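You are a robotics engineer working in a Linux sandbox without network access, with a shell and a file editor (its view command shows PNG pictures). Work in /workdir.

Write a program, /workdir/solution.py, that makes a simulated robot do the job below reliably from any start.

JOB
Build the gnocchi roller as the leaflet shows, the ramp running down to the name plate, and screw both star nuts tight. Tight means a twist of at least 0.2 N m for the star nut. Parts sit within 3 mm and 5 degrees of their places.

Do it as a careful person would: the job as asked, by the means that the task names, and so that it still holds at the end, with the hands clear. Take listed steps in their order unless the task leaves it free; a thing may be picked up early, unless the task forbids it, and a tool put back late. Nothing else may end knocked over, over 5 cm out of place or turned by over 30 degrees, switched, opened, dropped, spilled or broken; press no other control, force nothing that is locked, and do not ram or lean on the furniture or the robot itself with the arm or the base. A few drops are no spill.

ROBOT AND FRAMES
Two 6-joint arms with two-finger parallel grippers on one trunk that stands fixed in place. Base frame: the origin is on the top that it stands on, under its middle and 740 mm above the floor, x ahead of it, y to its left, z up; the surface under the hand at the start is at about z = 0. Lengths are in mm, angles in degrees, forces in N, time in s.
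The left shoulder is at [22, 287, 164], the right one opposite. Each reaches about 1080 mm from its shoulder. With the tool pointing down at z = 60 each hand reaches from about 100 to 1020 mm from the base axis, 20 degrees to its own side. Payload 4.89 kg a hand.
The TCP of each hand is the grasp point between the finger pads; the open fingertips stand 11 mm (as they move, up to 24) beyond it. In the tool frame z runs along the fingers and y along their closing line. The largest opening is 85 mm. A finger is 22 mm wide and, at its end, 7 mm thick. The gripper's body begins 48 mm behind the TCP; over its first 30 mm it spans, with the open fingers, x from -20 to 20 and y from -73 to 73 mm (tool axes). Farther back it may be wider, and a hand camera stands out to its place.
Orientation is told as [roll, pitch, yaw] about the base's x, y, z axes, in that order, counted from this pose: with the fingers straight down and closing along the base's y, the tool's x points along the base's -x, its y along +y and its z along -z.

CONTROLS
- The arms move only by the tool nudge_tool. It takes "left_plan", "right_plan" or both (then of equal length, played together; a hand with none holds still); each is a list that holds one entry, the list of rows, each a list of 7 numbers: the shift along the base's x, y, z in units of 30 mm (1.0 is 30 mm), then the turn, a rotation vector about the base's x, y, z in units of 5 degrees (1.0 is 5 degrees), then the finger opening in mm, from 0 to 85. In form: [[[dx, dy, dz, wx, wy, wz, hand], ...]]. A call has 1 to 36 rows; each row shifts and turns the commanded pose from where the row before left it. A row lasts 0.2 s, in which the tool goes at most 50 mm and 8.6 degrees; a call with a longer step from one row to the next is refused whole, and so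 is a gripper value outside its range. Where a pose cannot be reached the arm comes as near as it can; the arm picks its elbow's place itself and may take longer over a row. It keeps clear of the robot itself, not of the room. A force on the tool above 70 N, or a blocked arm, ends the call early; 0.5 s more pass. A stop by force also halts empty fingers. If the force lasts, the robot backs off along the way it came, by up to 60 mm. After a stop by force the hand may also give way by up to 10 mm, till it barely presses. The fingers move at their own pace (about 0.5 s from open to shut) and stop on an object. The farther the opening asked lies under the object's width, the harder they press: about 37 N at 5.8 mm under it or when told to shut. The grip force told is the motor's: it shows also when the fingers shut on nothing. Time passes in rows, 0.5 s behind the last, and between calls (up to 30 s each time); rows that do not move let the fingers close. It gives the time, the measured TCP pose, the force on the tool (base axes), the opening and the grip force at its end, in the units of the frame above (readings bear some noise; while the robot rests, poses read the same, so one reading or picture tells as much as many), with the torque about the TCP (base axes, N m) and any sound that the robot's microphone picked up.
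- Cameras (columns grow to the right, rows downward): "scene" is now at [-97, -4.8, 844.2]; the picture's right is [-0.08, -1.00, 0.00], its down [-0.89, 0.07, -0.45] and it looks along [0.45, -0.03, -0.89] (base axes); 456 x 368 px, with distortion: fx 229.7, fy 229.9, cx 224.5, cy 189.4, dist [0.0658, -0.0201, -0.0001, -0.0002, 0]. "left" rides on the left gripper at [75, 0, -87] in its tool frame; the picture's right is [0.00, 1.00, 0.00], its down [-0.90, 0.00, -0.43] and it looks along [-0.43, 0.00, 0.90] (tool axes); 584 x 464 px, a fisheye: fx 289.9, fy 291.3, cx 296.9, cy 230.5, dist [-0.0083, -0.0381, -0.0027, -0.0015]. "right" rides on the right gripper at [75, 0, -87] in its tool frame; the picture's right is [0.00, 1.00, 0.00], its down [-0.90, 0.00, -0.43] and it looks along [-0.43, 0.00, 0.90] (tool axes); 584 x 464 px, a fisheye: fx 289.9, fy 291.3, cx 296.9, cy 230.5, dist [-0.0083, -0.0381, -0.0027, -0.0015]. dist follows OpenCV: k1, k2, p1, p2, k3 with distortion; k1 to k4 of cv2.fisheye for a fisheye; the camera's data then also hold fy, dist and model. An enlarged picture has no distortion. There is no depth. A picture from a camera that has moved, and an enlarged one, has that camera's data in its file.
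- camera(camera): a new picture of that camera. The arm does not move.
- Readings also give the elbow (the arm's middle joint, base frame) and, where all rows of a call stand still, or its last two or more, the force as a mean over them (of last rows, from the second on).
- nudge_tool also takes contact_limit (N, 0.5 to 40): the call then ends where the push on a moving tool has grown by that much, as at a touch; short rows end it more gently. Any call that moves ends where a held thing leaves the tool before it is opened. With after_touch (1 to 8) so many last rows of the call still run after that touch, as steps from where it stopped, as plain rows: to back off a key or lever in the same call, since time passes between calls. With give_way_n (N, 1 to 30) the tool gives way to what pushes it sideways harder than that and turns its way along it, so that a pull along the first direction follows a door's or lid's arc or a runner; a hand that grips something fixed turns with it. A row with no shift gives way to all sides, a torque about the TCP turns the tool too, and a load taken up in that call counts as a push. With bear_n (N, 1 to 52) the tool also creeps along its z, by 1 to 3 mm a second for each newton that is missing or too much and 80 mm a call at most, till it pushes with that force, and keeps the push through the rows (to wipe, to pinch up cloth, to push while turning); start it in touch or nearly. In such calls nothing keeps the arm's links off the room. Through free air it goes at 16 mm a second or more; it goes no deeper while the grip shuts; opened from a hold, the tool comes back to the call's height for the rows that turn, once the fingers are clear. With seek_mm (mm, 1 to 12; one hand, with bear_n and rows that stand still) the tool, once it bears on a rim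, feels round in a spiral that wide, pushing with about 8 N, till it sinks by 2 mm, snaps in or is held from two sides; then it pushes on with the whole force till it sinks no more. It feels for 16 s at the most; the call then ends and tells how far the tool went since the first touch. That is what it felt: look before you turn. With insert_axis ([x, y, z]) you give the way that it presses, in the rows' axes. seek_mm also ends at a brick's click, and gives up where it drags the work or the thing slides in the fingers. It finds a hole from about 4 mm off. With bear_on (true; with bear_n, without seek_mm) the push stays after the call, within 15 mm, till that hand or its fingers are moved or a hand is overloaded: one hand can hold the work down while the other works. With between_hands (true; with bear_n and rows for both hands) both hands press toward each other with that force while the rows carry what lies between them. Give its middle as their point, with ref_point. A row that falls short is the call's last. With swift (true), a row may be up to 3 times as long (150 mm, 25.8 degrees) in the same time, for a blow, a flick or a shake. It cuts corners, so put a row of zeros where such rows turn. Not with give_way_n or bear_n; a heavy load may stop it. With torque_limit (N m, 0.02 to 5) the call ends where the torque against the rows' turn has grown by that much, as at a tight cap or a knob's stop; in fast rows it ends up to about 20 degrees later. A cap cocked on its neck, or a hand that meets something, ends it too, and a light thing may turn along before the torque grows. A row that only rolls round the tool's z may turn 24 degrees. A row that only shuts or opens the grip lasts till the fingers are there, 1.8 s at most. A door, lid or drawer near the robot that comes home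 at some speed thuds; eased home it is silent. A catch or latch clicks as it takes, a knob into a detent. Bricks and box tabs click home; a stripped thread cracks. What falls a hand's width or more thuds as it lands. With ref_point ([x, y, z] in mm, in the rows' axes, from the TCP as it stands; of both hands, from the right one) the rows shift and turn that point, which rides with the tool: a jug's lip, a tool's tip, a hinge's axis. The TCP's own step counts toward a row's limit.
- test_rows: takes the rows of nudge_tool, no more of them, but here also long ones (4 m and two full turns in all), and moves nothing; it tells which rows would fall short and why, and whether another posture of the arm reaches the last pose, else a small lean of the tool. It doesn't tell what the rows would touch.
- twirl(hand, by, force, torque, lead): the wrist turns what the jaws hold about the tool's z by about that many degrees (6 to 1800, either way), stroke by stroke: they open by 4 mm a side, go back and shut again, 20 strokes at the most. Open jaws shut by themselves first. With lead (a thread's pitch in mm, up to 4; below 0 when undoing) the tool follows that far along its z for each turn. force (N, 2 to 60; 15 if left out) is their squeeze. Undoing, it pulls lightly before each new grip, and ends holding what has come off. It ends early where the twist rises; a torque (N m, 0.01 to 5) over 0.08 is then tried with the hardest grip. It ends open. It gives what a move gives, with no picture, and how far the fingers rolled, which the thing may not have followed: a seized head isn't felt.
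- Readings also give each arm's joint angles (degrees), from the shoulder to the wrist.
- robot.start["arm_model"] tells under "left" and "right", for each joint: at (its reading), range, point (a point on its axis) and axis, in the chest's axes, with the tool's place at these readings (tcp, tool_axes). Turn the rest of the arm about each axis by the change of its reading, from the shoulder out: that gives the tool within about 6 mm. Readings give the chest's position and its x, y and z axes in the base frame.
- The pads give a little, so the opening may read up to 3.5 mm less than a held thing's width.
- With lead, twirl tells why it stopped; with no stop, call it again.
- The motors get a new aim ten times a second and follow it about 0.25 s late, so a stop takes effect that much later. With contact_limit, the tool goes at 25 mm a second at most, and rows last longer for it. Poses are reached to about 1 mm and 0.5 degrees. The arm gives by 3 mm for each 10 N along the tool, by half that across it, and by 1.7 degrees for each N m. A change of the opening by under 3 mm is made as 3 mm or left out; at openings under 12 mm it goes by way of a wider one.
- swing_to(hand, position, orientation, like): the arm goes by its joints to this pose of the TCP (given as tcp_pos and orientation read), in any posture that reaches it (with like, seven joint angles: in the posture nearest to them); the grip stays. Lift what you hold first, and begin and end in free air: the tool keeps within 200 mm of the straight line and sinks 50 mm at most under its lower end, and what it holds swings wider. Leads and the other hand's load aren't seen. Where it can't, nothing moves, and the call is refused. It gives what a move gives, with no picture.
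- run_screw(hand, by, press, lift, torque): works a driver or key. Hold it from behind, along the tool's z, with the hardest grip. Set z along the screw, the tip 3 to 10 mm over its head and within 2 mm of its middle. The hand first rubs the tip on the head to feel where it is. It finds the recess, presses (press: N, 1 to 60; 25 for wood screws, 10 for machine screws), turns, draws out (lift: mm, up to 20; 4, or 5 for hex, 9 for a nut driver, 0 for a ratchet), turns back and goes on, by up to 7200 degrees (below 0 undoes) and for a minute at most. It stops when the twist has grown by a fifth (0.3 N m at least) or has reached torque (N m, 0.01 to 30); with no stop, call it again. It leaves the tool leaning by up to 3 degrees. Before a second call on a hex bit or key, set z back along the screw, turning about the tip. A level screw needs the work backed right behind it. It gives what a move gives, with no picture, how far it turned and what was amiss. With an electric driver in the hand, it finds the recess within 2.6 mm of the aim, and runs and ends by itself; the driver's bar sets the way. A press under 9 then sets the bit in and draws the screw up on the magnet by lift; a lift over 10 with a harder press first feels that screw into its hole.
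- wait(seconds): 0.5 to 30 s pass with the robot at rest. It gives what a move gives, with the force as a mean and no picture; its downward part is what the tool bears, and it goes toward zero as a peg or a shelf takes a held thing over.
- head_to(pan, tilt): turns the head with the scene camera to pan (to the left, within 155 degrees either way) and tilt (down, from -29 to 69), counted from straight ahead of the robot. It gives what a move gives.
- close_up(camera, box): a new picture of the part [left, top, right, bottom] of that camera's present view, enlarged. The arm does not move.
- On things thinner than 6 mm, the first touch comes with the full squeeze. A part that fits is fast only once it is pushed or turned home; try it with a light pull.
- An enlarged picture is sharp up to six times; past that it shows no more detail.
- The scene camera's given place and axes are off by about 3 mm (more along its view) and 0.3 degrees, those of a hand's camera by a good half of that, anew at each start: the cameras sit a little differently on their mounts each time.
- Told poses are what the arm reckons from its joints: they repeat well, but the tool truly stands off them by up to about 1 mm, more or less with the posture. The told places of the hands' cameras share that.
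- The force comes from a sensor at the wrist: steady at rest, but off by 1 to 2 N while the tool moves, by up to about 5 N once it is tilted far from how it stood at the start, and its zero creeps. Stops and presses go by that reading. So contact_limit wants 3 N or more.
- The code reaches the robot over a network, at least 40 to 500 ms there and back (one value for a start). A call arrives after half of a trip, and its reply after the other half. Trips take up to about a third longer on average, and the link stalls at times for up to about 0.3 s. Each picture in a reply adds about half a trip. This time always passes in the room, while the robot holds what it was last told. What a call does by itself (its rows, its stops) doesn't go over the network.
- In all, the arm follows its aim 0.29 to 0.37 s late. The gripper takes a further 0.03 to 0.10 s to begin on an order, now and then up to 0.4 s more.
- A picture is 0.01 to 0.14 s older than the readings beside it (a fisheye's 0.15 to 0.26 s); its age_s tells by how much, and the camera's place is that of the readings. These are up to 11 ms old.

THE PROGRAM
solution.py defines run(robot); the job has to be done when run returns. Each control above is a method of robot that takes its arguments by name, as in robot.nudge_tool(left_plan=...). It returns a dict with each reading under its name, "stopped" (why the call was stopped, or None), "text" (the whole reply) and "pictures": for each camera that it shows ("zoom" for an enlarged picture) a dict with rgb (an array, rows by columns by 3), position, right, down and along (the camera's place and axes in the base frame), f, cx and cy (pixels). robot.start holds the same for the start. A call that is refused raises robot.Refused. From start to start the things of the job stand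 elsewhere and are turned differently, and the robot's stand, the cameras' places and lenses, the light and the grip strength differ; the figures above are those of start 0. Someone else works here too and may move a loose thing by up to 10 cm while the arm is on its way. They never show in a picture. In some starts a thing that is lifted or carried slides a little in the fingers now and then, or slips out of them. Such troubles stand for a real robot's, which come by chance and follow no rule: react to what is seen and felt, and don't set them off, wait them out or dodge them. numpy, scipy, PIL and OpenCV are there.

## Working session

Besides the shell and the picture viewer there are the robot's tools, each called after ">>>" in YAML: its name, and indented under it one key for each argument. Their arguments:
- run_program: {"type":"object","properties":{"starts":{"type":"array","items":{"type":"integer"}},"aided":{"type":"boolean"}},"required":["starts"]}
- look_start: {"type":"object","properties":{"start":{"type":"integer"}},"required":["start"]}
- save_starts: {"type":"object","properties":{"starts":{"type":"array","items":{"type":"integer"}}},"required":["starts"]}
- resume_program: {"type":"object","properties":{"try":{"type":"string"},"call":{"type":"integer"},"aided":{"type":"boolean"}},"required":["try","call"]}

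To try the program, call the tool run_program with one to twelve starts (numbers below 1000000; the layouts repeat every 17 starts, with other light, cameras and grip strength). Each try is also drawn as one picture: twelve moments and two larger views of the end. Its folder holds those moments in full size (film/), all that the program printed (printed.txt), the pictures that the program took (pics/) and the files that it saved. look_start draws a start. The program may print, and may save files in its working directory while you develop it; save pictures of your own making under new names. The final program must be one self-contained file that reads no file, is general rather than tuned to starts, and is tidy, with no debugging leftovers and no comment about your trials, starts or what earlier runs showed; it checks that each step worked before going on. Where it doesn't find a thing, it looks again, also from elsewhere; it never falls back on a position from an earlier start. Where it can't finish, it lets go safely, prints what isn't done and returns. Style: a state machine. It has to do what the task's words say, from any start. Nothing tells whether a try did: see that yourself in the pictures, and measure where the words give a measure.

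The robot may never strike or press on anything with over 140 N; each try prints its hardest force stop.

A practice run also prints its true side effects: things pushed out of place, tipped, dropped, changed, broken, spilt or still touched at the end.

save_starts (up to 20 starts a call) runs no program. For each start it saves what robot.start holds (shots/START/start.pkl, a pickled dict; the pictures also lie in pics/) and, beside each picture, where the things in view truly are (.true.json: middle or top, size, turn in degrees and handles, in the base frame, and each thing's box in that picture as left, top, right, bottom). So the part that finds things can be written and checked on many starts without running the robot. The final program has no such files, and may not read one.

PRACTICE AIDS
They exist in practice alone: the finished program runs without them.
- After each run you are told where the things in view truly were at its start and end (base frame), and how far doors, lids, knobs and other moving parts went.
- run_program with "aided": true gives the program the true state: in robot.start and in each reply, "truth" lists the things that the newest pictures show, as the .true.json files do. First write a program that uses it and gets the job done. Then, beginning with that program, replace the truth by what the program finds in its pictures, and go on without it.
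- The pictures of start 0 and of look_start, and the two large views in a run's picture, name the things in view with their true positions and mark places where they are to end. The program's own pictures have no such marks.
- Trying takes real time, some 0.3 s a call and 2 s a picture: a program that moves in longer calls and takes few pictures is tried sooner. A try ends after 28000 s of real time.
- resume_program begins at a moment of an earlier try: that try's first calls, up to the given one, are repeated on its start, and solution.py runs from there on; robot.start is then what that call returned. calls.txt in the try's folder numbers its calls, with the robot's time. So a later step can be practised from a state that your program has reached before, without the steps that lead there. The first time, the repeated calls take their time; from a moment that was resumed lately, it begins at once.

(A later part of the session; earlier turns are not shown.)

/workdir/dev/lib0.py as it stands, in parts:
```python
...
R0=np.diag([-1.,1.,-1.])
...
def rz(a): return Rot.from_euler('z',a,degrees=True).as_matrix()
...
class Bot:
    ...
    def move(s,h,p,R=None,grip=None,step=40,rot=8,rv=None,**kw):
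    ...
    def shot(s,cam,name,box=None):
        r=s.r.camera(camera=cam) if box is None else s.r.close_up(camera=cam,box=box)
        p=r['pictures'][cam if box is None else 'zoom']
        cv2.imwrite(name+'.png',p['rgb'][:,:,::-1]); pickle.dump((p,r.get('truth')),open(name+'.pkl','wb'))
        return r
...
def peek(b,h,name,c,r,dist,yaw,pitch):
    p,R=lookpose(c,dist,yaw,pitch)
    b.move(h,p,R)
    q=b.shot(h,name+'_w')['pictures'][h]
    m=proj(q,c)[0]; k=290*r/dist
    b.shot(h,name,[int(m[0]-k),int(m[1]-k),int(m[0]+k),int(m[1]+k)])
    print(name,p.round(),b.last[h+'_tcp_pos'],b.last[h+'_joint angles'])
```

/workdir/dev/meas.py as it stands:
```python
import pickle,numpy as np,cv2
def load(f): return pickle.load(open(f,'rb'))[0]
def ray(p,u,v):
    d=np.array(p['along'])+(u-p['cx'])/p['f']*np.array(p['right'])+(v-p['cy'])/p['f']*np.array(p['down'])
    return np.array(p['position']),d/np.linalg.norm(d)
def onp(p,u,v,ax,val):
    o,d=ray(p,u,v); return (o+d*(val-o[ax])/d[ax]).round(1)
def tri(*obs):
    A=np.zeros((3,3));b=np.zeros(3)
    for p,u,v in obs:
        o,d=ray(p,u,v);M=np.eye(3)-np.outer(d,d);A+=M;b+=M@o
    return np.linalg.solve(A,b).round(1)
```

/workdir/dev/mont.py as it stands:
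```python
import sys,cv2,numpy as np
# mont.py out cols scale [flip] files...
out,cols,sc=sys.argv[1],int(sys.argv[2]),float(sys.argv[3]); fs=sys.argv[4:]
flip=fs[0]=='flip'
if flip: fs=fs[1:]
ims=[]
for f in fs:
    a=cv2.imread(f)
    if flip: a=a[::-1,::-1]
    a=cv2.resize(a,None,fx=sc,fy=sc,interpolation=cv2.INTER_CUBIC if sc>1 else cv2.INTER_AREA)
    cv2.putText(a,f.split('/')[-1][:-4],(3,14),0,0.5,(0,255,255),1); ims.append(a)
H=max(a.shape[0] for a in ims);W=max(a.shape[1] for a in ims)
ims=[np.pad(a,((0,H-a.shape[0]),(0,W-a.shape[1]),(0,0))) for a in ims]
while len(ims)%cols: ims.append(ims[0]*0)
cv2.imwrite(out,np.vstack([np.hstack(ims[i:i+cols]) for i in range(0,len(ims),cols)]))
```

```bash
cd /workdir; mkdir -p src; cat > src/a_geom.py <<'E'
"""Builds the gnocchi roller: ramp, side frames, rollers, hopper, star nuts and dough pusher.

Parts are found by matching solid models to the camera pictures. Each part is measured in the
fingers and against the base before it is set in. A state machine takes the leaflet's steps.
Lengths are in mm, angles in degrees, forces in N; poses are 4 x 4 matrices in the base frame.
"""
import itertools
from dataclasses import dataclass, field

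import cv2
import numpy as np
from scipy.spatial import ConvexHull
from scipy.spatial.transform import Rotation


# ---------------------------------------------------------------- poses

UP = np.array([0.0, 0.0, 1.0])


def shift(x=0.0, y=0.0, z=0.0):
    pose = np.eye(4)
    pose[:3, 3] = x, y, z
    return pose


def turn(vector):
    pose = np.eye(4)
    pose[:3, :3] = Rotation.from_rotvec(vector, degrees=True).as_matrix()
    return pose


def rot_x(angle):
    return turn([angle, 0, 0])


def rot_y(angle):
    return turn([0, angle, 0])


def rot_z(angle):
    return turn([0, 0, angle])


def inv(pose):
    out = np.eye(4)
    out[:3, :3] = pose[:3, :3].T
    out[:3, 3] = -pose[:3, :3].T @ pose[:3, 3]
    return out


def apply(pose, points):
    return np.asarray(points, float) @ pose[:3, :3].T + pose[:3, 3]


def unit(vectors):
    vectors = np.asarray(vectors, float)
    return vectors / (np.linalg.norm(vectors, axis=-1, keepdims=True) + 1e-12)


def rotvec(pose):
    return Rotation.from_matrix(pose[:3, :3]).as_rotvec(degrees=True)


def twist(six):
    """The small motion with shift six[:3] and rotation vector six[3:]."""
    return shift(*six[:3]) @ turn(six[3:])


def untwist(pose):
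    return np.r_[pose[:3, 3], rotvec(pose)]


def heading(vector):
    return float(np.degrees(np.arctan2(vector[1], vector[0])))


def angle_between(a, b):
    return float(np.degrees(np.arccos(np.clip(unit(a) @ unit(b), -1, 1))))


def wrap(angle):
    return (angle + 180) % 360 - 180


def about(point, motion):
    """The motion, taken about a point instead of the origin."""
    return shift(*point) @ motion @ shift(*-np.asarray(point, float))


def aligning(a, b):
    """The shortest turn that takes direction a to direction b."""
    return turn(unit(np.cross(a, b)) * angle_between(a, b))


def lifted(pose, height):
    return shift(z=height) @ pose


# ---------------------------------------------------------------- solid models

def circle(radius, count=24):
    angles = np.arange(count) * 2 * np.pi / count
    return radius * np.c_[np.cos(angles), np.sin(angles)]


def rectangle(x, y):
    return np.array([[-x, -y], [x, -y], [x, y], [-x, y]], float)


def level(outline, z):
    return np.c_[outline, np.full(len(outline), float(z))]


class Hulls:
    """A set of convex solids, for lines of sight and for clearances."""

    def __init__(self, solids=()):
        self.solids = list(solids)

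    def add(self, corners):
        planes = ConvexHull(corners).equations
        planes = planes[np.unique(planes.round(4), axis=0, return_index=True)[1]]
        middle = (corners.min(0) + corners.max(0)) / 2
        self.solids.append((planes[:, :3], planes[:, 3], middle, np.linalg.norm(corners - middle, axis=1).max()))

    def moved(self, pose):
        out = Hulls()
        for normals, offsets, middle, radius in self.solids:
            normals = normals @ pose[:3, :3].T
            out.solids.append((normals, offsets - normals @ pose[:3, 3], apply(pose, middle), radius))
        return out

    def __add__(self, other):
        return Hulls(self.solids + other.solids)

    def hides(self, points, eye, margin=-0.2):
        """Which points are hidden from the eye (one place, or one for each point)."""
        hidden = np.zeros(len(points), bool)
        sight = eye - points
        length = np.einsum("ij,ij->i", sight, sight)
        for normals, offsets, middle, radius in self.solids:
            share = np.clip(np.einsum("ij,ij->i", middle - points, sight) / length, 0, 1)
            miss = np.linalg.norm(points + share[:, None] * sight - middle, axis=1)
            near = np.flatnonzero((miss < radius + abs(margin)) & ~hidden)
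            if len(near):
                height = points[near] @ normals.T + offsets - margin
                slope = sight[near] @ normals.T
                slope[np.abs(slope) < 1e-9] = 1e-9
                cross = -height / slope
                enter = np.where(slope < 0, cross, 0).max(1).clip(0)
                leave = np.where(slope > 0, cross, 1).min(1).clip(None, 1)
                hidden[near] = enter < leave
        return hidden

    def distance(self, points, reach=40.0):
        """Each point's distance to the nearest solid, never overrated; below 0 inside."""
        gap = np.full(len(points), reach)
        for normals, offsets, middle, radius in self.solids:
            near = np.flatnonzero(np.linalg.norm(points - middle, axis=1) < radius + reach)
            if len(near):
                gap[near] = np.minimum(gap[near], (points[near] @ normals.T + offsets).max(1))
        return gap


class Shape:
    """A rigid thing: its edges for matching, its skin for colours, its hulls for clearances."""

    def __init__(self):
        self.hulls = Hulls()
        self.lines = []
        self.faces = []

    def line(self, a, b, sides=None):
        """An edge; with the two faces' normals it shows only where it is the outline."""
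        self.lines.append(np.r_[a, b, np.zeros(6) if sides is None else np.r_[sides[0], sides[1]]])

    def loop(self, corners):
        for a, b in zip(corners, np.roll(corners, -1, 0)):
            self.line(a, b)

    def loft(self, low, high, colour, place=np.eye(4), smooth=False, rims=(True, True), solid=True):
        """The body between two anticlockwise outlines."""
        low, high = apply(place, low), apply(place, high)
        next_low, next_high = np.roll(low, -1, 0), np.roll(high, -1, 0)
        normals = unit(np.cross(next_low - low + next_high - high, high - low + next_high - next_low))
        for i in range(len(low)):
            self.line(low[i], high[i], (normals[i - 1], normals[i]) if smooth else None)
        for outline, shown in zip((low, high), rims):
            if shown:
                self.loop(outline)
        if solid:
            self.hulls.add(np.r_[low, high])
            for i in range(len(low)):
                self.faces.append((low[i], next_low[i], next_high[i], high[i], colour))
            for outline in (low[::-1], high):
                middle = outline.mean(0)
                self.faces += [(a, b, middle, middle, colour) for a, b in zip(outline, np.roll(outline, -1, 0))]

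    def prism(self, outline, z0, z1, colour, place=np.eye(4), **options):
        self.loft(level(outline, z0), level(outline, z1), colour, place, **options)

    def core(self, outline, z0, z1, colour, place=np.eye(4)):
        """A convex piece of a body whose edges are drawn apart."""
        count = len(self.lines)
        self.prism(outline, z0, z1, colour, place)
        del self.lines[count:]

    def cone(self, r0, r1, z0, z1, colour, place=np.eye(4), rims=(True, True)):
        self.loft(level(circle(r0), z0), level(circle(r1), z1), colour, place, smooth=True, rims=rims)

    def bore(self, radius, x, y, z):
        self.loop(level(circle(radius, 16) + [x, y], z))

    def finish(self, spacing=1.6, skin_spacing=4.0):
        lines = np.array(self.lines)
        lengths = np.linalg.norm(lines[:, 3:6] - lines[:, :3], axis=1)
        counts = np.maximum(1, np.round(lengths / spacing)).astype(int)
        self.edge_line = np.repeat(np.arange(len(lines)), counts)
        self.edge_share = np.concatenate([(np.arange(n) + 0.5) / n for n in counts])
        picked = lines[self.edge_line]
        self.edge_points = picked[:, :3] + self.edge_share[:, None] * (picked[:, 3:6] - picked[:, :3])
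        self.edge_ways = unit(picked[:, 3:6] - picked[:, :3])
        self.edge_sides = picked[:, 6:].reshape(-1, 2, 3)
        self.edge_lengths = (lengths / counts)[self.edge_line]
        quads = np.array([face[:4] for face in self.faces])
        areas = np.cross(quads[:, 2] - quads[:, 0], quads[:, 3] - quads[:, 1]) / 2
        total = np.cumsum(np.linalg.norm(areas, axis=1))
        count = int(total[-1] / skin_spacing ** 2)
        which = np.searchsorted(total, (np.arange(count) + 0.5) * total[-1] / count)
        u, v = (np.arange(count) * 0.7549 % 1)[:, None], (np.arange(count) * 0.5698 % 1)[:, None]
        a, b, c, d = quads[which].transpose(1, 0, 2)
        v = np.where(np.all(c == d, axis=1, keepdims=True), 1 - np.sqrt(v), v)
        points = (a + u * (b - a)) * (1 - v) + (d + u * (c - d)) * v
        normals = unit(areas[which])
        outside = self.hulls.distance(points + 0.3 * normals) > 0
        self.skin_points, self.skin_normals = points[outside], normals[outside]
        self.skin_colours = np.array([face[4] for face in self.faces])[which][outside]
        self.corners = quads.reshape(-1, 3)
        self.corners = self.corners[ConvexHull(self.corners).vertices]
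        self.middle = (self.corners.min(0) + self.corners.max(0)) / 2
        self.radius = np.linalg.norm(self.corners - self.middle, axis=1).max()
        return self

    def edges_seen(self, eye):
        """Indices of the edge points that show from an eye given in the shape's own frame."""
        facing = np.einsum("ijk,ik->ij", self.edge_sides, eye - self.edge_points)
        shown = np.flatnonzero(facing[:, 0] * facing[:, 1] <= 0)
        return shown[~self.hulls.hides(self.edge_points[shown], eye)]

    def skin_seen(self, eye):
        shown = np.flatnonzero(np.einsum("ij,ij->i", self.skin_normals, unit(eye - self.skin_points)) > 0.25)
        return shown[~self.hulls.hides(self.skin_points[shown], eye)]
E
cat > dev/pmodels.py <<'E'
# parametric models, for measuring
exec(open('/workdir/src/a_geom.py').read())
ALONG_X = rot_y(90)
SIDEWAYS = np.array([[0,0,1,0],[1,0,0,0],[0,1,0,0],[0,0,0,1.]])  # outline in (y,z), extruded along x
def base(hx=80,hy=75,h=20,hole=4.75,h1=5,h2=-45,rx=49,ry=15,rr=3.8,top=121,thr=107,cham=1.5,rl0=9,rl1=13,rlen=35,rh=4):
    s=Shape(); s.prism(rectangle(hx,hy),0,h,0)
    s.bore(hole,0,h1,h); s.bore(hole,0,h2,h)
    for sx in(-1,1):
        P=shift(sx*rx,ry)
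        s.cone(rr,rr,h,thr,0,P,rims=(False,True)); s.cone(rr,rr,thr,top-cham,0,P,rims=(False,False)); s.cone(rr,rr-cham,top-cham,top,0,P,rims=(False,True))
        for k in(-1,1):
            s.prism(rectangle((rl1-rl0)/2,rlen)+[k*(rl0+rl1)/2,0],h,h+rh,0,P)
    return s
def frame(t=8,b=45,top=38,h=85,sy=19,sw=5.5,sz=60,cw=2,ch=4.5,hole=4.5):
    s=Shape()
    half=[(b,0),(top,h),(sy+sw+cw,h),(sy+sw,h-ch),(sy+sw,sz),(sy-sw,sz),(sy-sw,h-ch),(sy-sw-cw,h)]
    s.prism(np.array(half+[(-y,z) for y,z in half[::-1]],float),-t,t,0,SIDEWAYS,solid=False)
    w=b+(top-b)*sz/h
    s.core(np.array([(-b,0),(b,0),(w,sz),(-w,sz)]),-t,t,0,SIDEWAYS)
    s.core(np.array([(sw-sy,sz-1),(sy-sw,sz-1),(sy-sw,h-ch),(sy-sw-cw,h),(sw+cw-sy,h),(sw-sy,h-ch)]),-t,t,0,SIDEWAYS)
    for P in(np.eye(4),rot_z(180)):
        s.core(np.array([(sy+sw,sz-1),(w,sz-1),(top,h),(sy+sw+cw,h),(sy+sw,h-ch)]),-t,t,0,P@SIDEWAYS)
    s.bore(hole,0,0,h)
    return s
def ramp(w=27,l=55,lo=8,h=36,flat=40):
    s=Shape(); s.prism(np.array([(-l,0),(l,0),(l,h),(flat,h),(-l,lo)],float),-w,w,0,SIDEWAYS); return s
def roller(r=17.5,l=39,j=5,c0=60,c1=81,cr=9):
    s=Shape(); s.cone(r,r,-l,l,0,ALONG_X)
    for P in(ALONG_X,rot_z(180)@ALONG_X):
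        s.cone(j,j,l,c0,0,P,rims=(False,False)); s.cone(cr,cr,c0,c1,0,P)
    return s
def crank(r=17.5,l=39,j=5,c0=60,c1=81,cr=9,a0=87,a1=92,aw=6,throw=45,hr=8,h0=93,h1=132,ae=6):
    s=Shape(); s.cone(r,r,-l,l,0,ALONG_X)
    for P,e in((ALONG_X,a0),(rot_z(180)@ALONG_X,c1)):
        s.cone(j,j,l,c0,0,P,rims=(False,False)); s.cone(cr,cr,c0,e,0,P)
    s.prism(np.array([(-aw,-throw-ae),(aw,-throw-ae),(aw,ae),(-aw,ae)],float),a0,a1,0,SIDEWAYS)
    P=shift(z=-throw)@ALONG_X
    s.cone(hr-2,hr,h0,h0+4,0,P,rims=(False,False)); s.cone(hr,hr,h0+4,h1-4,0,P,rims=(False,False)); s.cone(hr,hr-2.5,h1-4,h1,0,P,rims=(False,True))
    return s
def hopper(hx=64,hy=28,t=5,ox=25,oy=18,ix=22,iy=15,h=34,hole=4.7,rx=49):
    s=Shape(); s.prism(rectangle(hx,hy),0,t,0); s.prism(rectangle(ox,oy),t,h,0); s.loop(level(rectangle(ix,iy),h))
    s.bore(hole,rx,0,t); s.bore(hole,-rx,0,t); return s
def nut(r=8,hz=26,h=42,R=12.2,lobe=0.8):
    s=Shape(); s.cone(r,r,0,hz,0,rims=(True,False))
    o=circle(1,36); o=o*(R+lobe*np.cos(6*np.arctan2(o[:,1],o[:,0])))[:,None]
    s.prism(o,hz,h,0,smooth=True,solid=False); s.core(circle(R-lobe),hz,h,0); return s
def pusher(bx=21,by=14,f0=28,f1=33,fx=27,fy=20,nr=6.5,k0=42,k1=45,kr=11,k2=57,h=60,tr=8):
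    s=Shape(); s.prism(rectangle(bx,by),0,f0,0,rims=(True,False)); s.prism(rectangle(fx,fy),f0,f1,0)
    s.cone(nr,nr,f1,k0,0,rims=(True,False)); s.cone(nr,kr,k0,k1,0,rims=(False,False)); s.cone(kr,kr,k1,k2,0,rims=(False,False)); s.cone(kr,tr,k2,h,0,rims=(False,False)); return s
E
cat > dev/dimfit.py <<'E'
import sys,pickle,inspect
exec(open('/workdir/dev/pmodels.py').read())
from scipy.ndimage import map_coordinates
class V:
    def __init__(s,f,hand):
        p=pickle.load(open(f,'rb'))[0]; s.hand=hand; s.name=f.split('/')[-1][:-4]
        s.T=np.eye(4); s.T[:3,:3]=Rotation.from_matrix(np.c_[p['right'],p['down'],p['along']]).as_matrix(); s.T[:3,3]=p['position']
        s.f,s.c=p['f'],np.array([p['cx'],p['cy']]); s.rgb=p['rgb']
        s.im=cv2.GaussianBlur(np.sqrt(p['rgb'].astype(np.float32)+4),(0,0),0.9)
    def proj(s,X,corr):
        q=apply(inv(s.T@twist(corr)),X); return q[:,:2]/q[:,2:]*s.f+s.c
def search(v,uv,n,rng):
    st=np.arange(-rng-1,rng+1.01,0.5); P=(uv[:,None]+st[None,:,None]*n[:,None]).astype(np.float32)
    t=np.c_[-n[:,1],n[:,0]].astype(np.float32)[:,None]
    prof=sum(cv2.remap(v.im,P+k*t,None,cv2.INTER_LINEAR,borderMode=cv2.BORDER_REPLICATE) for k in(-1.5,0,1.5))/3
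    g=np.linalg.norm(prof[:,2:]-prof[:,:-2],axis=2); st=st[1:-1]
    pk=(g[:,1:-1]>=g[:,:-2])&(g[:,1:-1]>g[:,2:]); sc=np.where(pk,np.minimum(g[:,1:-1],0.5)*np.exp(-0.5*(st[1:-1]/(0.7*rng))**2),0)
    i=sc.argmax(1)+1; r=np.arange(len(uv)); a,b,c=g[r,i-1],g[r,i],g[r,i+1]
    off=st[i]+0.25*(a-c)/np.minimum(a-2*b+c,-1e-6)
    return off,np.where(sc.max(1)>0,np.clip((b-0.05)/0.2,0,1),0)
def run(objs,views,ranges=(10,7,5,4,3,2,2),draw=None,corr0=None):
    # objs: dict(name, fn, pose, free pose mask, free params, views)
    corr=corr0 or {'left':np.zeros(6),'right':np.zeros(6)}
    for o in objs:
        o.setdefault('par',{k:float(p.default) for k,p in inspect.signature(o['fn']).parameters.items()}); o['par0']=dict(o['par'])
    def pts(o,par,li,sh):
        L=np.array(o['fn'](**par).lines)[li]; return L[:,:3]+sh[:,None]*(L[:,3:6]-L[:,:3])
    for rng in ranges:
        nv=12+sum(6+len(o['free']) for o in objs); H=np.zeros((nv,nv)); g=np.zeros(nv); k0=12
        for o in objs:
            s=o['fn'](**o['par']).finish(1.0); base_=s.edge_points
            dP=[(pts(o,{**o['par'],k:o['par'][k]+0.01},s.edge_line,s.edge_share)-base_)/0.01 for k in o['free']]
            o['res']=[]
            for vn in o['views']:
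                v=views[vn]; c=corr[v.hand]; idx=s.edges_seen(apply(inv(o['pose']),v.T[:3,3]))
                f=lambda X,pose=o['pose'],c=c:v.proj(apply(pose,X),c)
                X=base_[idx]; uv=f(X); tt=f(X+s.edge_ways[idx]*0.1)-uv
                ok=(uv>8).all(1)&(uv<576).all(1); idx,X,uv,tt=idx[ok],X[ok],uv[ok],tt[ok]
                n=unit(np.c_[-tt[:,1],tt[:,0]]); off,w=search(v,uv,n,rng)
                J=np.zeros((len(X),nv)); hc=0 if v.hand=='left' else 6
                for j in range(6):
                    e=np.zeros(6); e[j]=0.01
                    J[:,hc+j]=((f(X,c=c+e)-uv)*n).sum(1)/0.01
                    J[:,k0+j]=((f(X,pose=shift(*e[:3])@about(o['pose'][:3,3],turn(e[3:]))@o['pose'])-uv)*n).sum(1)/0.01
                for j,d in enumerate(dP): J[:,k0+6+j]=((f(X+d[idx]*0.01)-uv)*n).sum(1)/0.01
                w=w/(1+(off/(0.35*rng))**2)*0.1
                H+=J.T@(J*w[:,None]); g+=J.T@(w*off); o['res'].append((v,uv,n,off,w))
            pr=np.r_[np.where(np.array(o['mask'])>0,1e-2,1e6),np.full(len(o['free']),0.3 if rng<8 else 1e4)]
            H[k0:k0+len(pr),k0:k0+len(pr)]+=np.diag(pr); k0+=len(pr)
        pc=np.tile(1/np.array([2,2,2,.2,.2,.2])**2,2); H[:12,:12]+=np.diag(pc); g[:12]-=pc*np.r_[corr['left'],corr['right']]
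        d=np.linalg.solve(H,g); corr={'left':corr['left']+d[:6],'right':corr['right']+d[6:12]}; k0=12
        for o in objs:
            e=d[k0:k0+6]; o['pose']=shift(*e[:3])@about(o['pose'][:3,3],turn(e[3:]))@o['pose']
            for j,k in enumerate(o['free']): o['par'][k]+=d[k0+6+j]
            k0+=6+len(o['free'])
    print({k:v.round(2) for k,v in corr.items()})
    for o in objs:
        print(o['fn'].__name__,o['pose'][:3,3].round(2),Rotation.from_matrix(o['pose'][:3,:3]).as_euler('xyz',degrees=True).round(2),{k:round(float(o['par'][k]),2) for k in o['free']},[round(float(np.sqrt((w*off**2).sum()/w.sum())),2) for v,uv,n,off,w in o['res']])
    if draw:
        ims={}
        for o in objs:
            for v,uv,n,off,w in o['res']:
                im=ims.setdefault(v.name,v.rgb[:,:,::-1].copy())
                for q in uv[::2]: cv2.circle(im,tuple((q*16).astype(int)),8,(255,0,255),-1,cv2.LINE_AA,4)
        for k,im in ims.items(): cv2.imwrite(f'/workdir/view/o_{k}.png',im)
    return corr
if __name__=='__main__':
    D='/workdir/runs/005_start1/'
    views={n:V(D+n+'.pkl','left') for n in 'base_a base_b base_c base_d rod rol_a rol_b rol_c pus_a pus_c nut_a nut_c'.split()}
    views.update({n:V(D+n+'.pkl','right') for n in 'fr_a fr_b fr_c hop_a hop_b nutl_a nutl_b ramp_b'.split()})
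    PL=[1,1,0,0,0,1]
    objs=[dict(fn=base,pose=shift(430,20,0)@rot_z(90),mask=PL,free='h hole h1 h2 rx ry rr top thr cham rl0 rl1 rlen rh'.split(),views='base_a base_b base_c base_d rod'.split()),
      dict(fn=frame,pose=shift(380,-325,16)@rot_z(90),mask=PL,free='t b top h sy sw sz cw ch hole'.split(),views='fr_a fr_b fr_c'.split()),
      dict(fn=ramp,pose=shift(390,-180,16)@rot_z(-90),mask=PL,free='w l lo h flat'.split(),views='fr_a ramp_b fr_c'.split()),
      dict(fn=roller,pose=shift(426,190,34)@rot_z(-161),mask=[1,1,1,0,0,1],free='r l j c0 c1 cr'.split(),views='rol_a rol_b rol_c'.split()),
      dict(fn=crank,pose=shift(428,288,34)@rot_z(-161)@shift(-25.5,16.5,0)@rot_x(-78),mask=[1,1,1,1,1,1],free='r l j c0 c1 cr a0 a1 aw throw hr h0 h1 ae'.split(),views='rol_a rol_b rol_c'.split()),
      dict(fn=hopper,pose=shift(566,-288,16)@rot_z(21),mask=PL,free='hx hy t ox oy ix iy h hole rx'.split(),views='hop_a hop_b'.split()),
      dict(fn=nut,pose=shift(495.5,368,16)@rot_z(109),mask=PL,free='r hz h R lobe'.split(),views='nut_a nut_c rol_b rol_c'.split()),
      dict(fn=pusher,pose=shift(554,161,0)@rot_z(43),mask=PL,free='bx by f0 f1 fx fy nr k0 k1 kr k2 h tr'.split(),views='pus_a pus_c'.split())]
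    run(objs,views,(12,10,8,7,6,5,4,3,3,2,2),draw=True)
E
time python3 dev/dimfit.py; cd view; python3 ../dev/mont.py a.png 3 1 o_base_c.png o_rol_b.png o_fr_b.png o_hop_b.png o_pus_c.png o_nut_c.png
```

```text
{'left': array([-0.09,  0.26, -1.97, -0.03,  0.04, -0.15]), 'right': array([-0.41, -0.01, -2.43, -0.09, -0.21,  0.3 ])}
base [429.8   20.02  -0.  ] [-0.    0.   89.97] {'h': 19.81, 'hole': 4.74, 'h1': 5.01, 'h2': -45.13, 'rx': 49.12, 'ry': 14.99, 'rr': 3.01, 'top': 121.45, 'thr': 105.98, 'cham': 1.01, 'rl0': 9.0, 'rl1': 12.86, 'rlen': 33.93, 'rh': 2.97} [0.48, 0.41, 0.39, 0.4, 0.4]
frame [ 379.83 -324.45   16.  ] [-0.   -0.   89.84] {'t': 7.88, 'b': 44.87, 'top': 37.84, 'h': 84.6, 'sy': 18.5, 'sw': 5.61, 'sz': 59.58, 'cw': 2.26, 'ch': 4.06, 'hole': 3.75} [0.38, 0.36, 0.41]
ramp [ 390.36 -180.16   16.  ] [  0.     0.   -90.26] {'w': 26.61, 'l': 54.56, 'lo': 7.7, 'h': 35.58, 'flat': 39.11} [0.29, 0.37, 0.48]
roller [425.65 189.98  33.97] [   0.      0.   -160.63] {'r': 17.74, 'l': 38.85, 'j': 4.92, 'c0': 61.0, 'c1': 80.89, 'cr': 8.82} [0.48, 0.63, 0.64]
crank [457.3  280.81  33.88] [-7.8410e+01  1.1000e-01 -1.6054e+02] {'r': 17.8, 'l': 38.87, 'j': 5.06, 'c0': 60.21, 'c1': 81.12, 'cr': 8.85, 'a0': 88.15, 'a1': 92.71, 'aw': 5.85, 'throw': 45.36, 'hr': 7.97, 'h0': 95.15, 'h1': 132.11, 'ae': 6.62} [0.46, 0.6, 0.53]
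hopper [ 566.26 -287.72   16.  ] [-0.   0.  20.6] {'hx': 63.6, 'hy': 27.77, 't': 4.8, 'ox': 25.3, 'oy': 18.25, 'ix': 21.97, 'iy': 15.04, 'h': 33.64, 'hole': 4.4, 'rx': 48.87} [0.43, 0.54]
nut [495.54 368.26  16.  ] [  0.    -0.   109.59] {'r': 7.47, 'hz': 27.88, 'h': 42.35, 'R': 12.3, 'lobe': 1.04} [0.67, 0.66, 0.67, 0.55]
pusher [553.3  160.96   0.  ] [ 0.   -0.   42.96] {'bx': 21.2, 'by': 14.1, 'f0': 29.24, 'f1': 33.74, 'fx': 26.93, 'fy': 19.97, 'nr': 7.25, 'k0': 41.98, 'k1': 44.96, 'kr': 10.97, 'k2': 59.39, 'h': 60.83, 'tr': 8.72} [0.33, 0.45]
real	0m6.585s
user	0m11.696s
sys	0m0.240s
```

View /workdir/view/a.png

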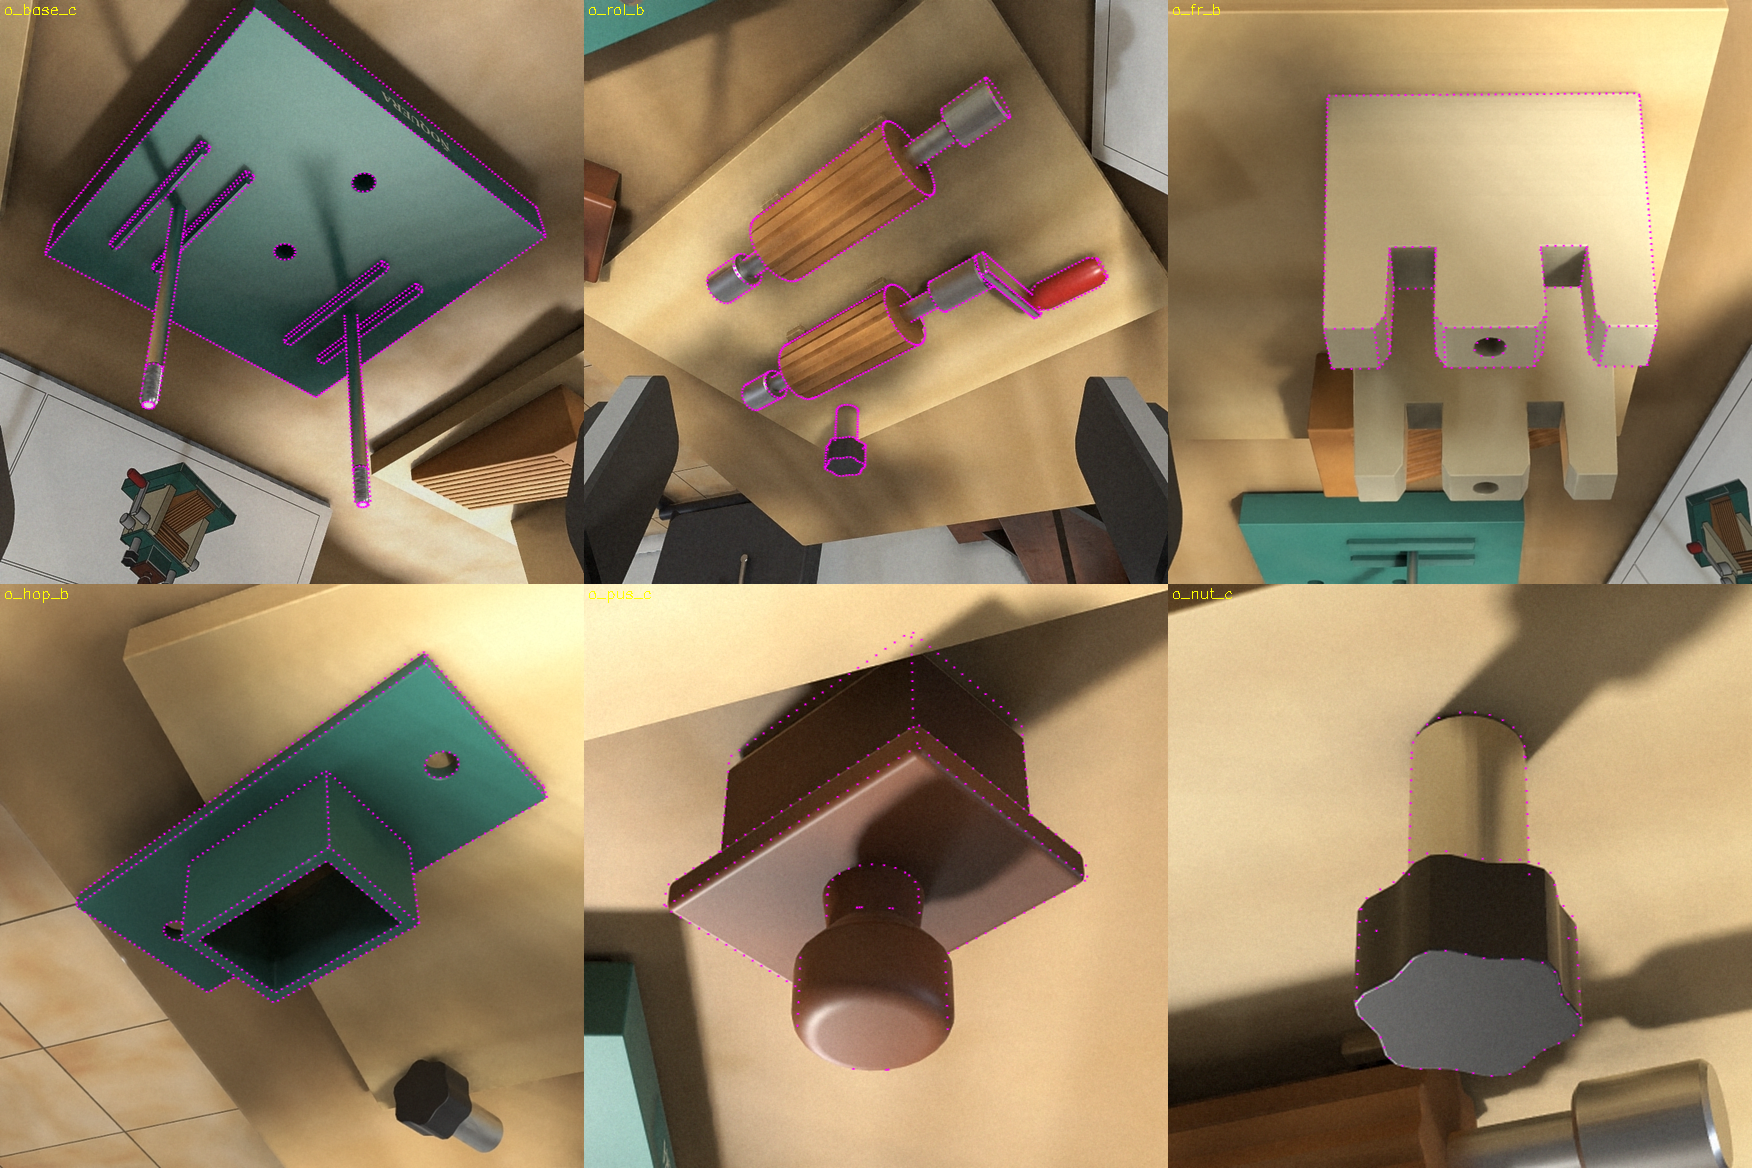

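```bash
cd /workdir; cat > dev/ex1.py <<'E'
def run(robot):
    b=Bot(robot)
    def st(tag,h='left'): print(tag,b.last['time'],b.last[h+'_tcp_pos'],b.last[h+'_orientation'],b.last[h+'_finger_gap'],b.last[h+'_wrist_force'])
    def raw(rows,h='left',**kw):
        b.last=robot.nudge_tool(**{h+'_plan':[[[r[0]/30,r[1]/30,r[2]/30,r[3]/5,r[4]/5,r[5]/5,r[6]] for r in rows]]},**kw)
    b.move('left',[560,120,200],rz(90)@R0); st('arr')
    for i in range(2): raw([[0,0,0,0,0,0,85]]); st('zero')
    b.last=robot.wait(seconds=1); st('wait')
    for i in range(3): raw([[0.3,0,0,0,0,0.2,85]]); st('+0.3x')
    for i in range(3): raw([[0,0.2,-0.2,0,0,0,85]]); st('+0.2y -.2z')
    for i in range(2):
        raw([[0,40,0,0,0,0,85]]*3); st('+120y')
        raw([[0,-40,0,0,0,0,85]]*3); st('-120y')
    raw([[0,0,0,0,0,0,85]]); st('zero')
    for i in range(3): raw([[0,0,0,0,0,23,85]]*2); st('roll')
    raw([[0,0,0,0,0,-23,85]]*6); st('back')
    b.move('left',[560,120,200],rz(90)@R0); st('arr')
    c=[560,120,250]
    peek(b,'right','g85',c,110,400,90,-64.5); st('g85')
    for g in(60,30,0):
        b.move('left',b.pose('left')[0],grip=g); raw([[0,0,0,0,0,0,g]]*3); st('g')
        b.shot('right','g%d'%g,[217,150,377,310]); b.shot('left','own%d'%g)
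    b.move('left',[560,120,200],rz(0)@R0,grip=85)
    b.shot('right','gs',[197,130,397,330]); st('gs')
    b.shot('right','gs_w')
    b.move('left',[560,120,200],rz(-90)@R0,grip=85)
    b.shot('right','gb',[197,130,397,330]); st('gb')
    print(robot.test_rows(left_plan=[[[0,0,-3,0,0,0,85],[-15,0,0,0,0,0,85],[-3,-3,0,0,0,0,85]]])['text'])
    r=robot.test_rows(left_plan=[[[0,0,-1,0,0,0,85]]]); print({k:v for k,v in r.items() if k!='truth'})
E
cat dev/lib0.py dev/ex1.py > solution.py
```

```text
(no output)
```

>>> run_program:
  starts: [1]

```text
start 1: the program ran to its end; ended at 52 s after 42 calls; force stops 0; side effects: none; picture: runs/006_start1/film.png
truly, at the start (base frame, mm): gnocchi roller base middle [430.0, 20.0, 61.0], turned 90.0 degrees; ridged ramp middle [390.0, -180.0, 28.0], turned -90.0 degrees; side frame middle [380.0, -325.0, 59.0], turned 90.0 degrees; side frame middle [380.0, -255.0, 59.0], turned 90.0 degrees; plain roller middle [426.0, 190.0, 34.0], turned -161.0 degrees; crank roller middle [428.0, 288.0, 30.0], turned -161.0 degrees; hopper middle [566.0, -288.0, 33.0], turned 21.0 degrees; dough pusher middle [554.0, 161.0, 30.0], turned 43.0 degrees; star nut middle [554.0, -150.0, 29.0], turned 117.0 degrees; star nut middle [495.0, 368.0, 37.0], turned 109.0 degrees; side frame board middle [450.0, -250.0, 19.0], turned 90.0 degrees; roller board middle [440.0, 269.0, 10.0], turned 109.0 degrees
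truly, at the end (base frame, mm): gnocchi roller base middle [430.0, 20.0, 61.0], turned 90.0 degrees; ridged ramp middle [390.0, -180.0, 28.0], turned -90.0 degrees; side frame middle [380.0, -325.0, 59.0], turned 90.0 degrees; side frame middle [380.0, -255.0, 59.0], turned 90.0 degrees; plain roller middle [426.0, 190.0, 34.0], turned -161.0 degrees; crank roller middle [428.0, 288.0, 30.0], turned -161.0 degrees; hopper middle [566.0, -288.0, 33.0], turned 21.0 degrees; dough pusher middle [554.0, 161.0, 30.0], turned 43.0 degrees; star nut middle [554.0, -150.0, 29.0], turned 117.0 degrees; star nut middle [495.0, 368.0, 37.0], turned 109.0 degrees; roller board middle [440.0, 269.0, 10.0], turned 109.0 degrees; side frame board middle [450.0, -250.0, 19.0], turned 90.0 degrees; gnocchi roller leaflet middle [163.0, 48.0, 133.0], turned 89.0 degrees
arr 3.2 [560.3, 119.8, 200.4] [0.2, 0.2, 89.8] 85.3 [0.0, -0.2, 0.0]
zero 4.3 [560.4, 119.8, 200.6] [0.2, 0.2, 89.8] 85.3 [-0.2, 0.0, 0.3]
zero 5.4 [560.4, 119.8, 200.5] [0.2, 0.2, 89.7] 85.3 [-0.1, 0.0, 0.0]
wait 7.1 [560.4, 119.8, 200.5] [0.2, 0.2, 89.7] 85.3 [-0.3, 0.0, 0.1]
+0.3x 8.1 [560.4, 119.8, 200.5] [0.2, 0.2, 90.3] 85.3 [0.0, -0.3, 0.2]
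+0.3x 9.2 [561.3, 119.9, 200.7] [0.2, 0.2, 90.2] 85.3 [-0.1, 0.1, 0.5]
+0.3x 10.2 [561.3, 119.8, 200.6] [0.2, 0.2, 90.2] 85.3 [-0.2, 0.0, 0.5]
+0.2y -.2z 11.3 [561.3, 119.8, 200.6] [0.2, 0.2, 90.8] 85.3 [0.1, 0.3, 0.6]
+0.2y -.2z 12.4 [561.3, 119.8, 200.6] [0.2, 0.2, 90.7] 85.3 [0.2, 0.3, 0.3]
+0.2y -.2z 13.5 [561.3, 121.0, 200.4] [0.2, 0.2, 90.7] 85.3 [0.3, -0.1, 0.2]
+120y 14.9 [561.2, 240.5, 200.3] [0.1, 0.4, 90.8] 85.3 [-0.1, -0.3, -0.8]
-120y 16.4 [561.1, 120.4, 199.8] [0.2, 0.0, 90.8] 85.3 [0.2, 0.1, -0.2]
+120y 17.9 [560.9, 240.8, 200.1] [0.1, 0.4, 90.8] 85.3 [0.0, -0.2, -0.7]
-120y 19.4 [561.3, 119.9, 200.1] [0.2, 0.0, 90.8] 85.3 [0.3, 0.3, -0.6]
zero 20.5 [561.4, 120.4, 200.2] [0.2, 0.2, 90.7] 85.3 [-0.2, 0.7, -0.6]
roll 21.8 [561.4, 120.4, 200.0] [0.2, 0.2, 136.6] 85.3 [0.0, 0.7, -0.1]
roll 23.0 [562.0, 122.1, 200.0] [0.2, 0.2, 157.9] 85.3 [0.5, 0.1, -0.4]
roll 24.1 [561.7, 123.1, 199.9] [0.2, 0.2, 158.3] 85.3 [-0.1, 0.1, -0.4]
back 26.2 [561.6, 123.1, 199.9] [0.1, 0.1, 19.9] 85.3 [0.0, 0.0, -0.4]
arr 28.8 [560.8, 120.3, 199.7] [0.2, 0.1, 90.5] 85.3 [0.2, 0.0, -0.2]
g85 [ 560. -169.  280.] [559.3, -168.5, 280.5] [-11.8, 4.5, 0.0, 110.2, 91.8, 27.9, -115.7]
g85 32.5 [560.5, 120.3, 199.7] [0.2, 0.1, 90.4] 85.3 [0.2, -0.1, 0.0]
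g 36.0 [560.5, 120.3, 199.7] [0.2, 0.1, 90.4] 60.5 [-0.1, 0.1, -0.1]
g 39.4 [560.5, 120.3, 199.7] [0.2, 0.1, 90.4] 30.2 [-0.1, -0.1, -0.2]
g 42.8 [560.5, 120.3, 199.7] [0.2, 0.1, 90.4] 0.0 [0.0, 0.2, -0.2]
gs 46.8 [560.5, 120.3, 199.5] [0.2, 0.1, -0.3] 85.0 [-0.1, 0.3, -0.4]
gb 50.8 [560.5, 120.4, 200.0] [-0.2, 0.1, -89.7] 85.0 [0.3, 0.2, -0.3]
left hand would fall short: row 3 (row 3: the arm would meet the robot's body; short by 9.0 mm and 0.0 degrees; no clear posture reaches the last pose from here; it does with the tool turned by [-15.0, 0.0, 0.0] degrees about the base axes)
{'stopped': None, 'text': 'every row is in reach', 'every row is in reach': '', 'pictures': {}}
```

```bash
cd /workdir/runs/006_start1; python3 ../../dev/mont.py ../../view/a.png 3 1 flip g85.png g60.png g0.png gs.png gb.png own30.png; python3 -c "
import sys; sys.path.insert(0,'../../dev')
from meas import *
for n in ['g85','g60','gs','gb']:
    p=load(n+'.pkl'); print({k:v for k,v in p.items() if k!='rgb'})
"
```

```text
{'position': array([ 558.6, -279.2,  250.5]), 'right': array([-1.0e+00,  2.2e-03, -4.0e-04]), 'down': array([-4.e-04,  4.e-04,  1.e+00]), 'along': array([ 2.2e-03,  1.0e+00, -4.0e-04]), 'f': 1001.7, 'cx': 295.4, 'cy': 295.7, 'age_s': 0.193}
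{'position': array([ 558.6, -279.3,  250.5]), 'right': array([-1.0e+00,  2.3e-03, -4.0e-04]), 'down': array([-4.e-04,  7.e-04,  1.e+00]), 'along': array([ 2.3e-03,  1.0e+00, -7.0e-04]), 'f': 1001.7, 'cx': 291.6, 'cy': 293.7, 'age_s': 0.183}
{'position': array([ 558.6, -279.3,  250.5]), 'right': array([-1.0e+00,  2.3e-03, -4.0e-04]), 'down': array([-4.e-04,  7.e-04,  1.e+00]), 'along': array([ 2.3e-03,  1.0e+00, -7.0e-04]), 'f': 774.6, 'cx': 291.6, 'cy': 293.5, 'age_s': 0.188}
{'position': array([ 558.6, -279.3,  250.5]), 'right': array([-1.0e+00,  2.3e-03, -4.0e-04]), 'down': array([-4.e-04,  7.e-04,  1.e+00]), 'along': array([ 2.3e-03,  1.0e+00, -7.0e-04]), 'f': 774.6, 'cx': 291.6, 'cy': 293.5, 'age_s': 0.193}
```

View /workdir/view/a.png

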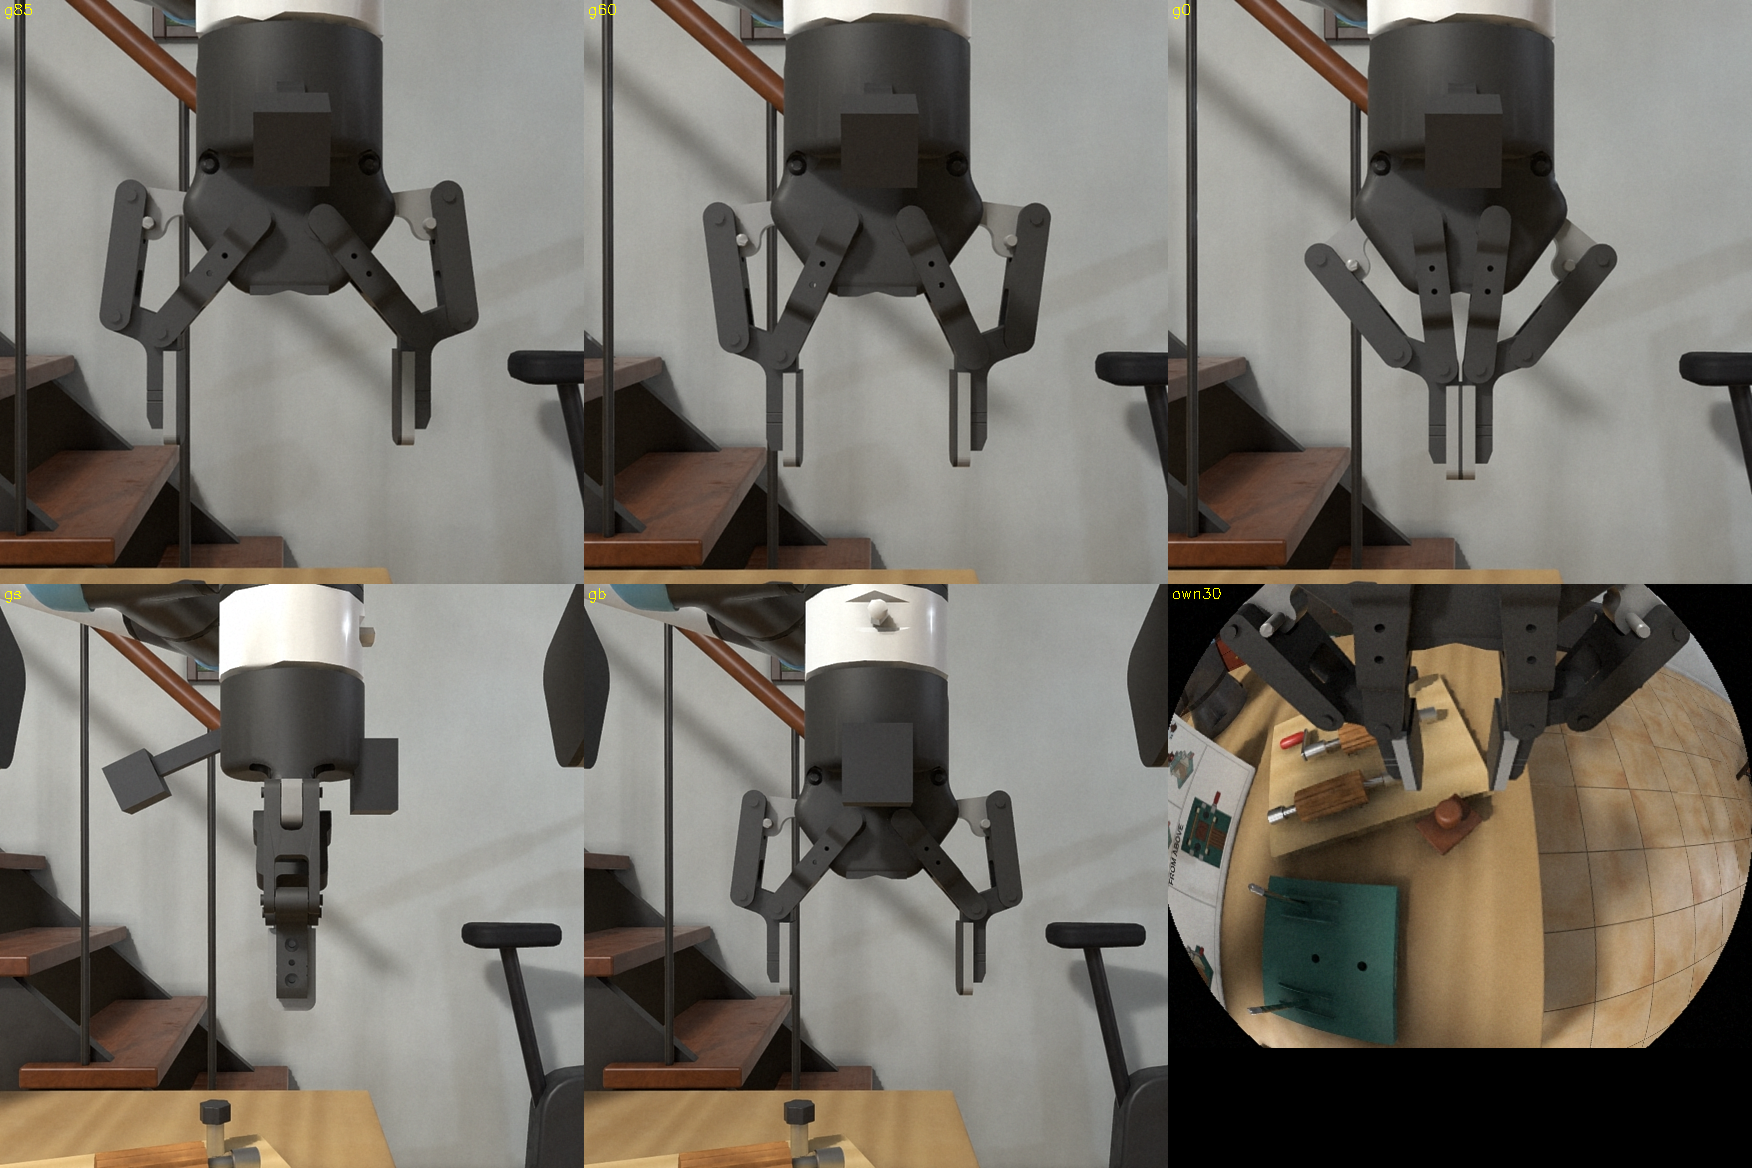

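```bash
cd /workdir; cd runs/003_start1; python3 -c "
import cv2,pickle,numpy as np
a=cv2.imread('sc.png'); a=cv2.resize(a,None,fx=1.5,fy=1.5,interpolation=cv2.INTER_CUBIC)
b=cv2.imread('leaf1.png'); b=cv2.copyMakeBorder(b,0,a.shape[0]-584,0,0,0)
d=pickle.load(open('../../shots/7/start.pkl','rb'))['pictures']['scene']
c=cv2.resize(d['rgb'][197:368,125:296,::-1],None,fx=4,fy=4,interpolation=cv2.INTER_CUBIC)
cv2.imwrite('../../view/a.png',np.hstack([a,b,c[:a.shape[0]]]))
print(a.shape)
for n in ['sc','leaf1']:
    p=pickle.load(open(n+'.pkl','rb'))[0]; print({k:v for k,v in p.items() if k!='rgb'})
for s in range(17):
    d=pickle.load(open('../../shots/%d/start.pkl'%s,'rb'));print(s,[(d['pictures'][c]['f'],d['pictures'][c]['rgb'].shape[:2]) for c in ('scene','left','right')],d['arm_model']['left']['point'][0],d['chest position'])
"
```

```text
Traceback (most recent call last):
  File "<string>", line 4, in <module>
    b=cv2.imread('leaf1.png'); b=cv2.copyMakeBorder(b,0,a.shape[0]-584,0,0,0)
                                 ~~~~~~~~~~~~~~~~~~^^^^^^^^^^^^^^^^^^^^^^^^^^
cv2.error: OpenCV(4.12.0) /io/opencv/modules/core/src/copy.cpp:1160: error: (-215:Assertion failed) top >= 0 && bottom >= 0 && left >= 0 && right >= 0 && _src.dims() <= 2 in function 'copyMakeBorder'
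```

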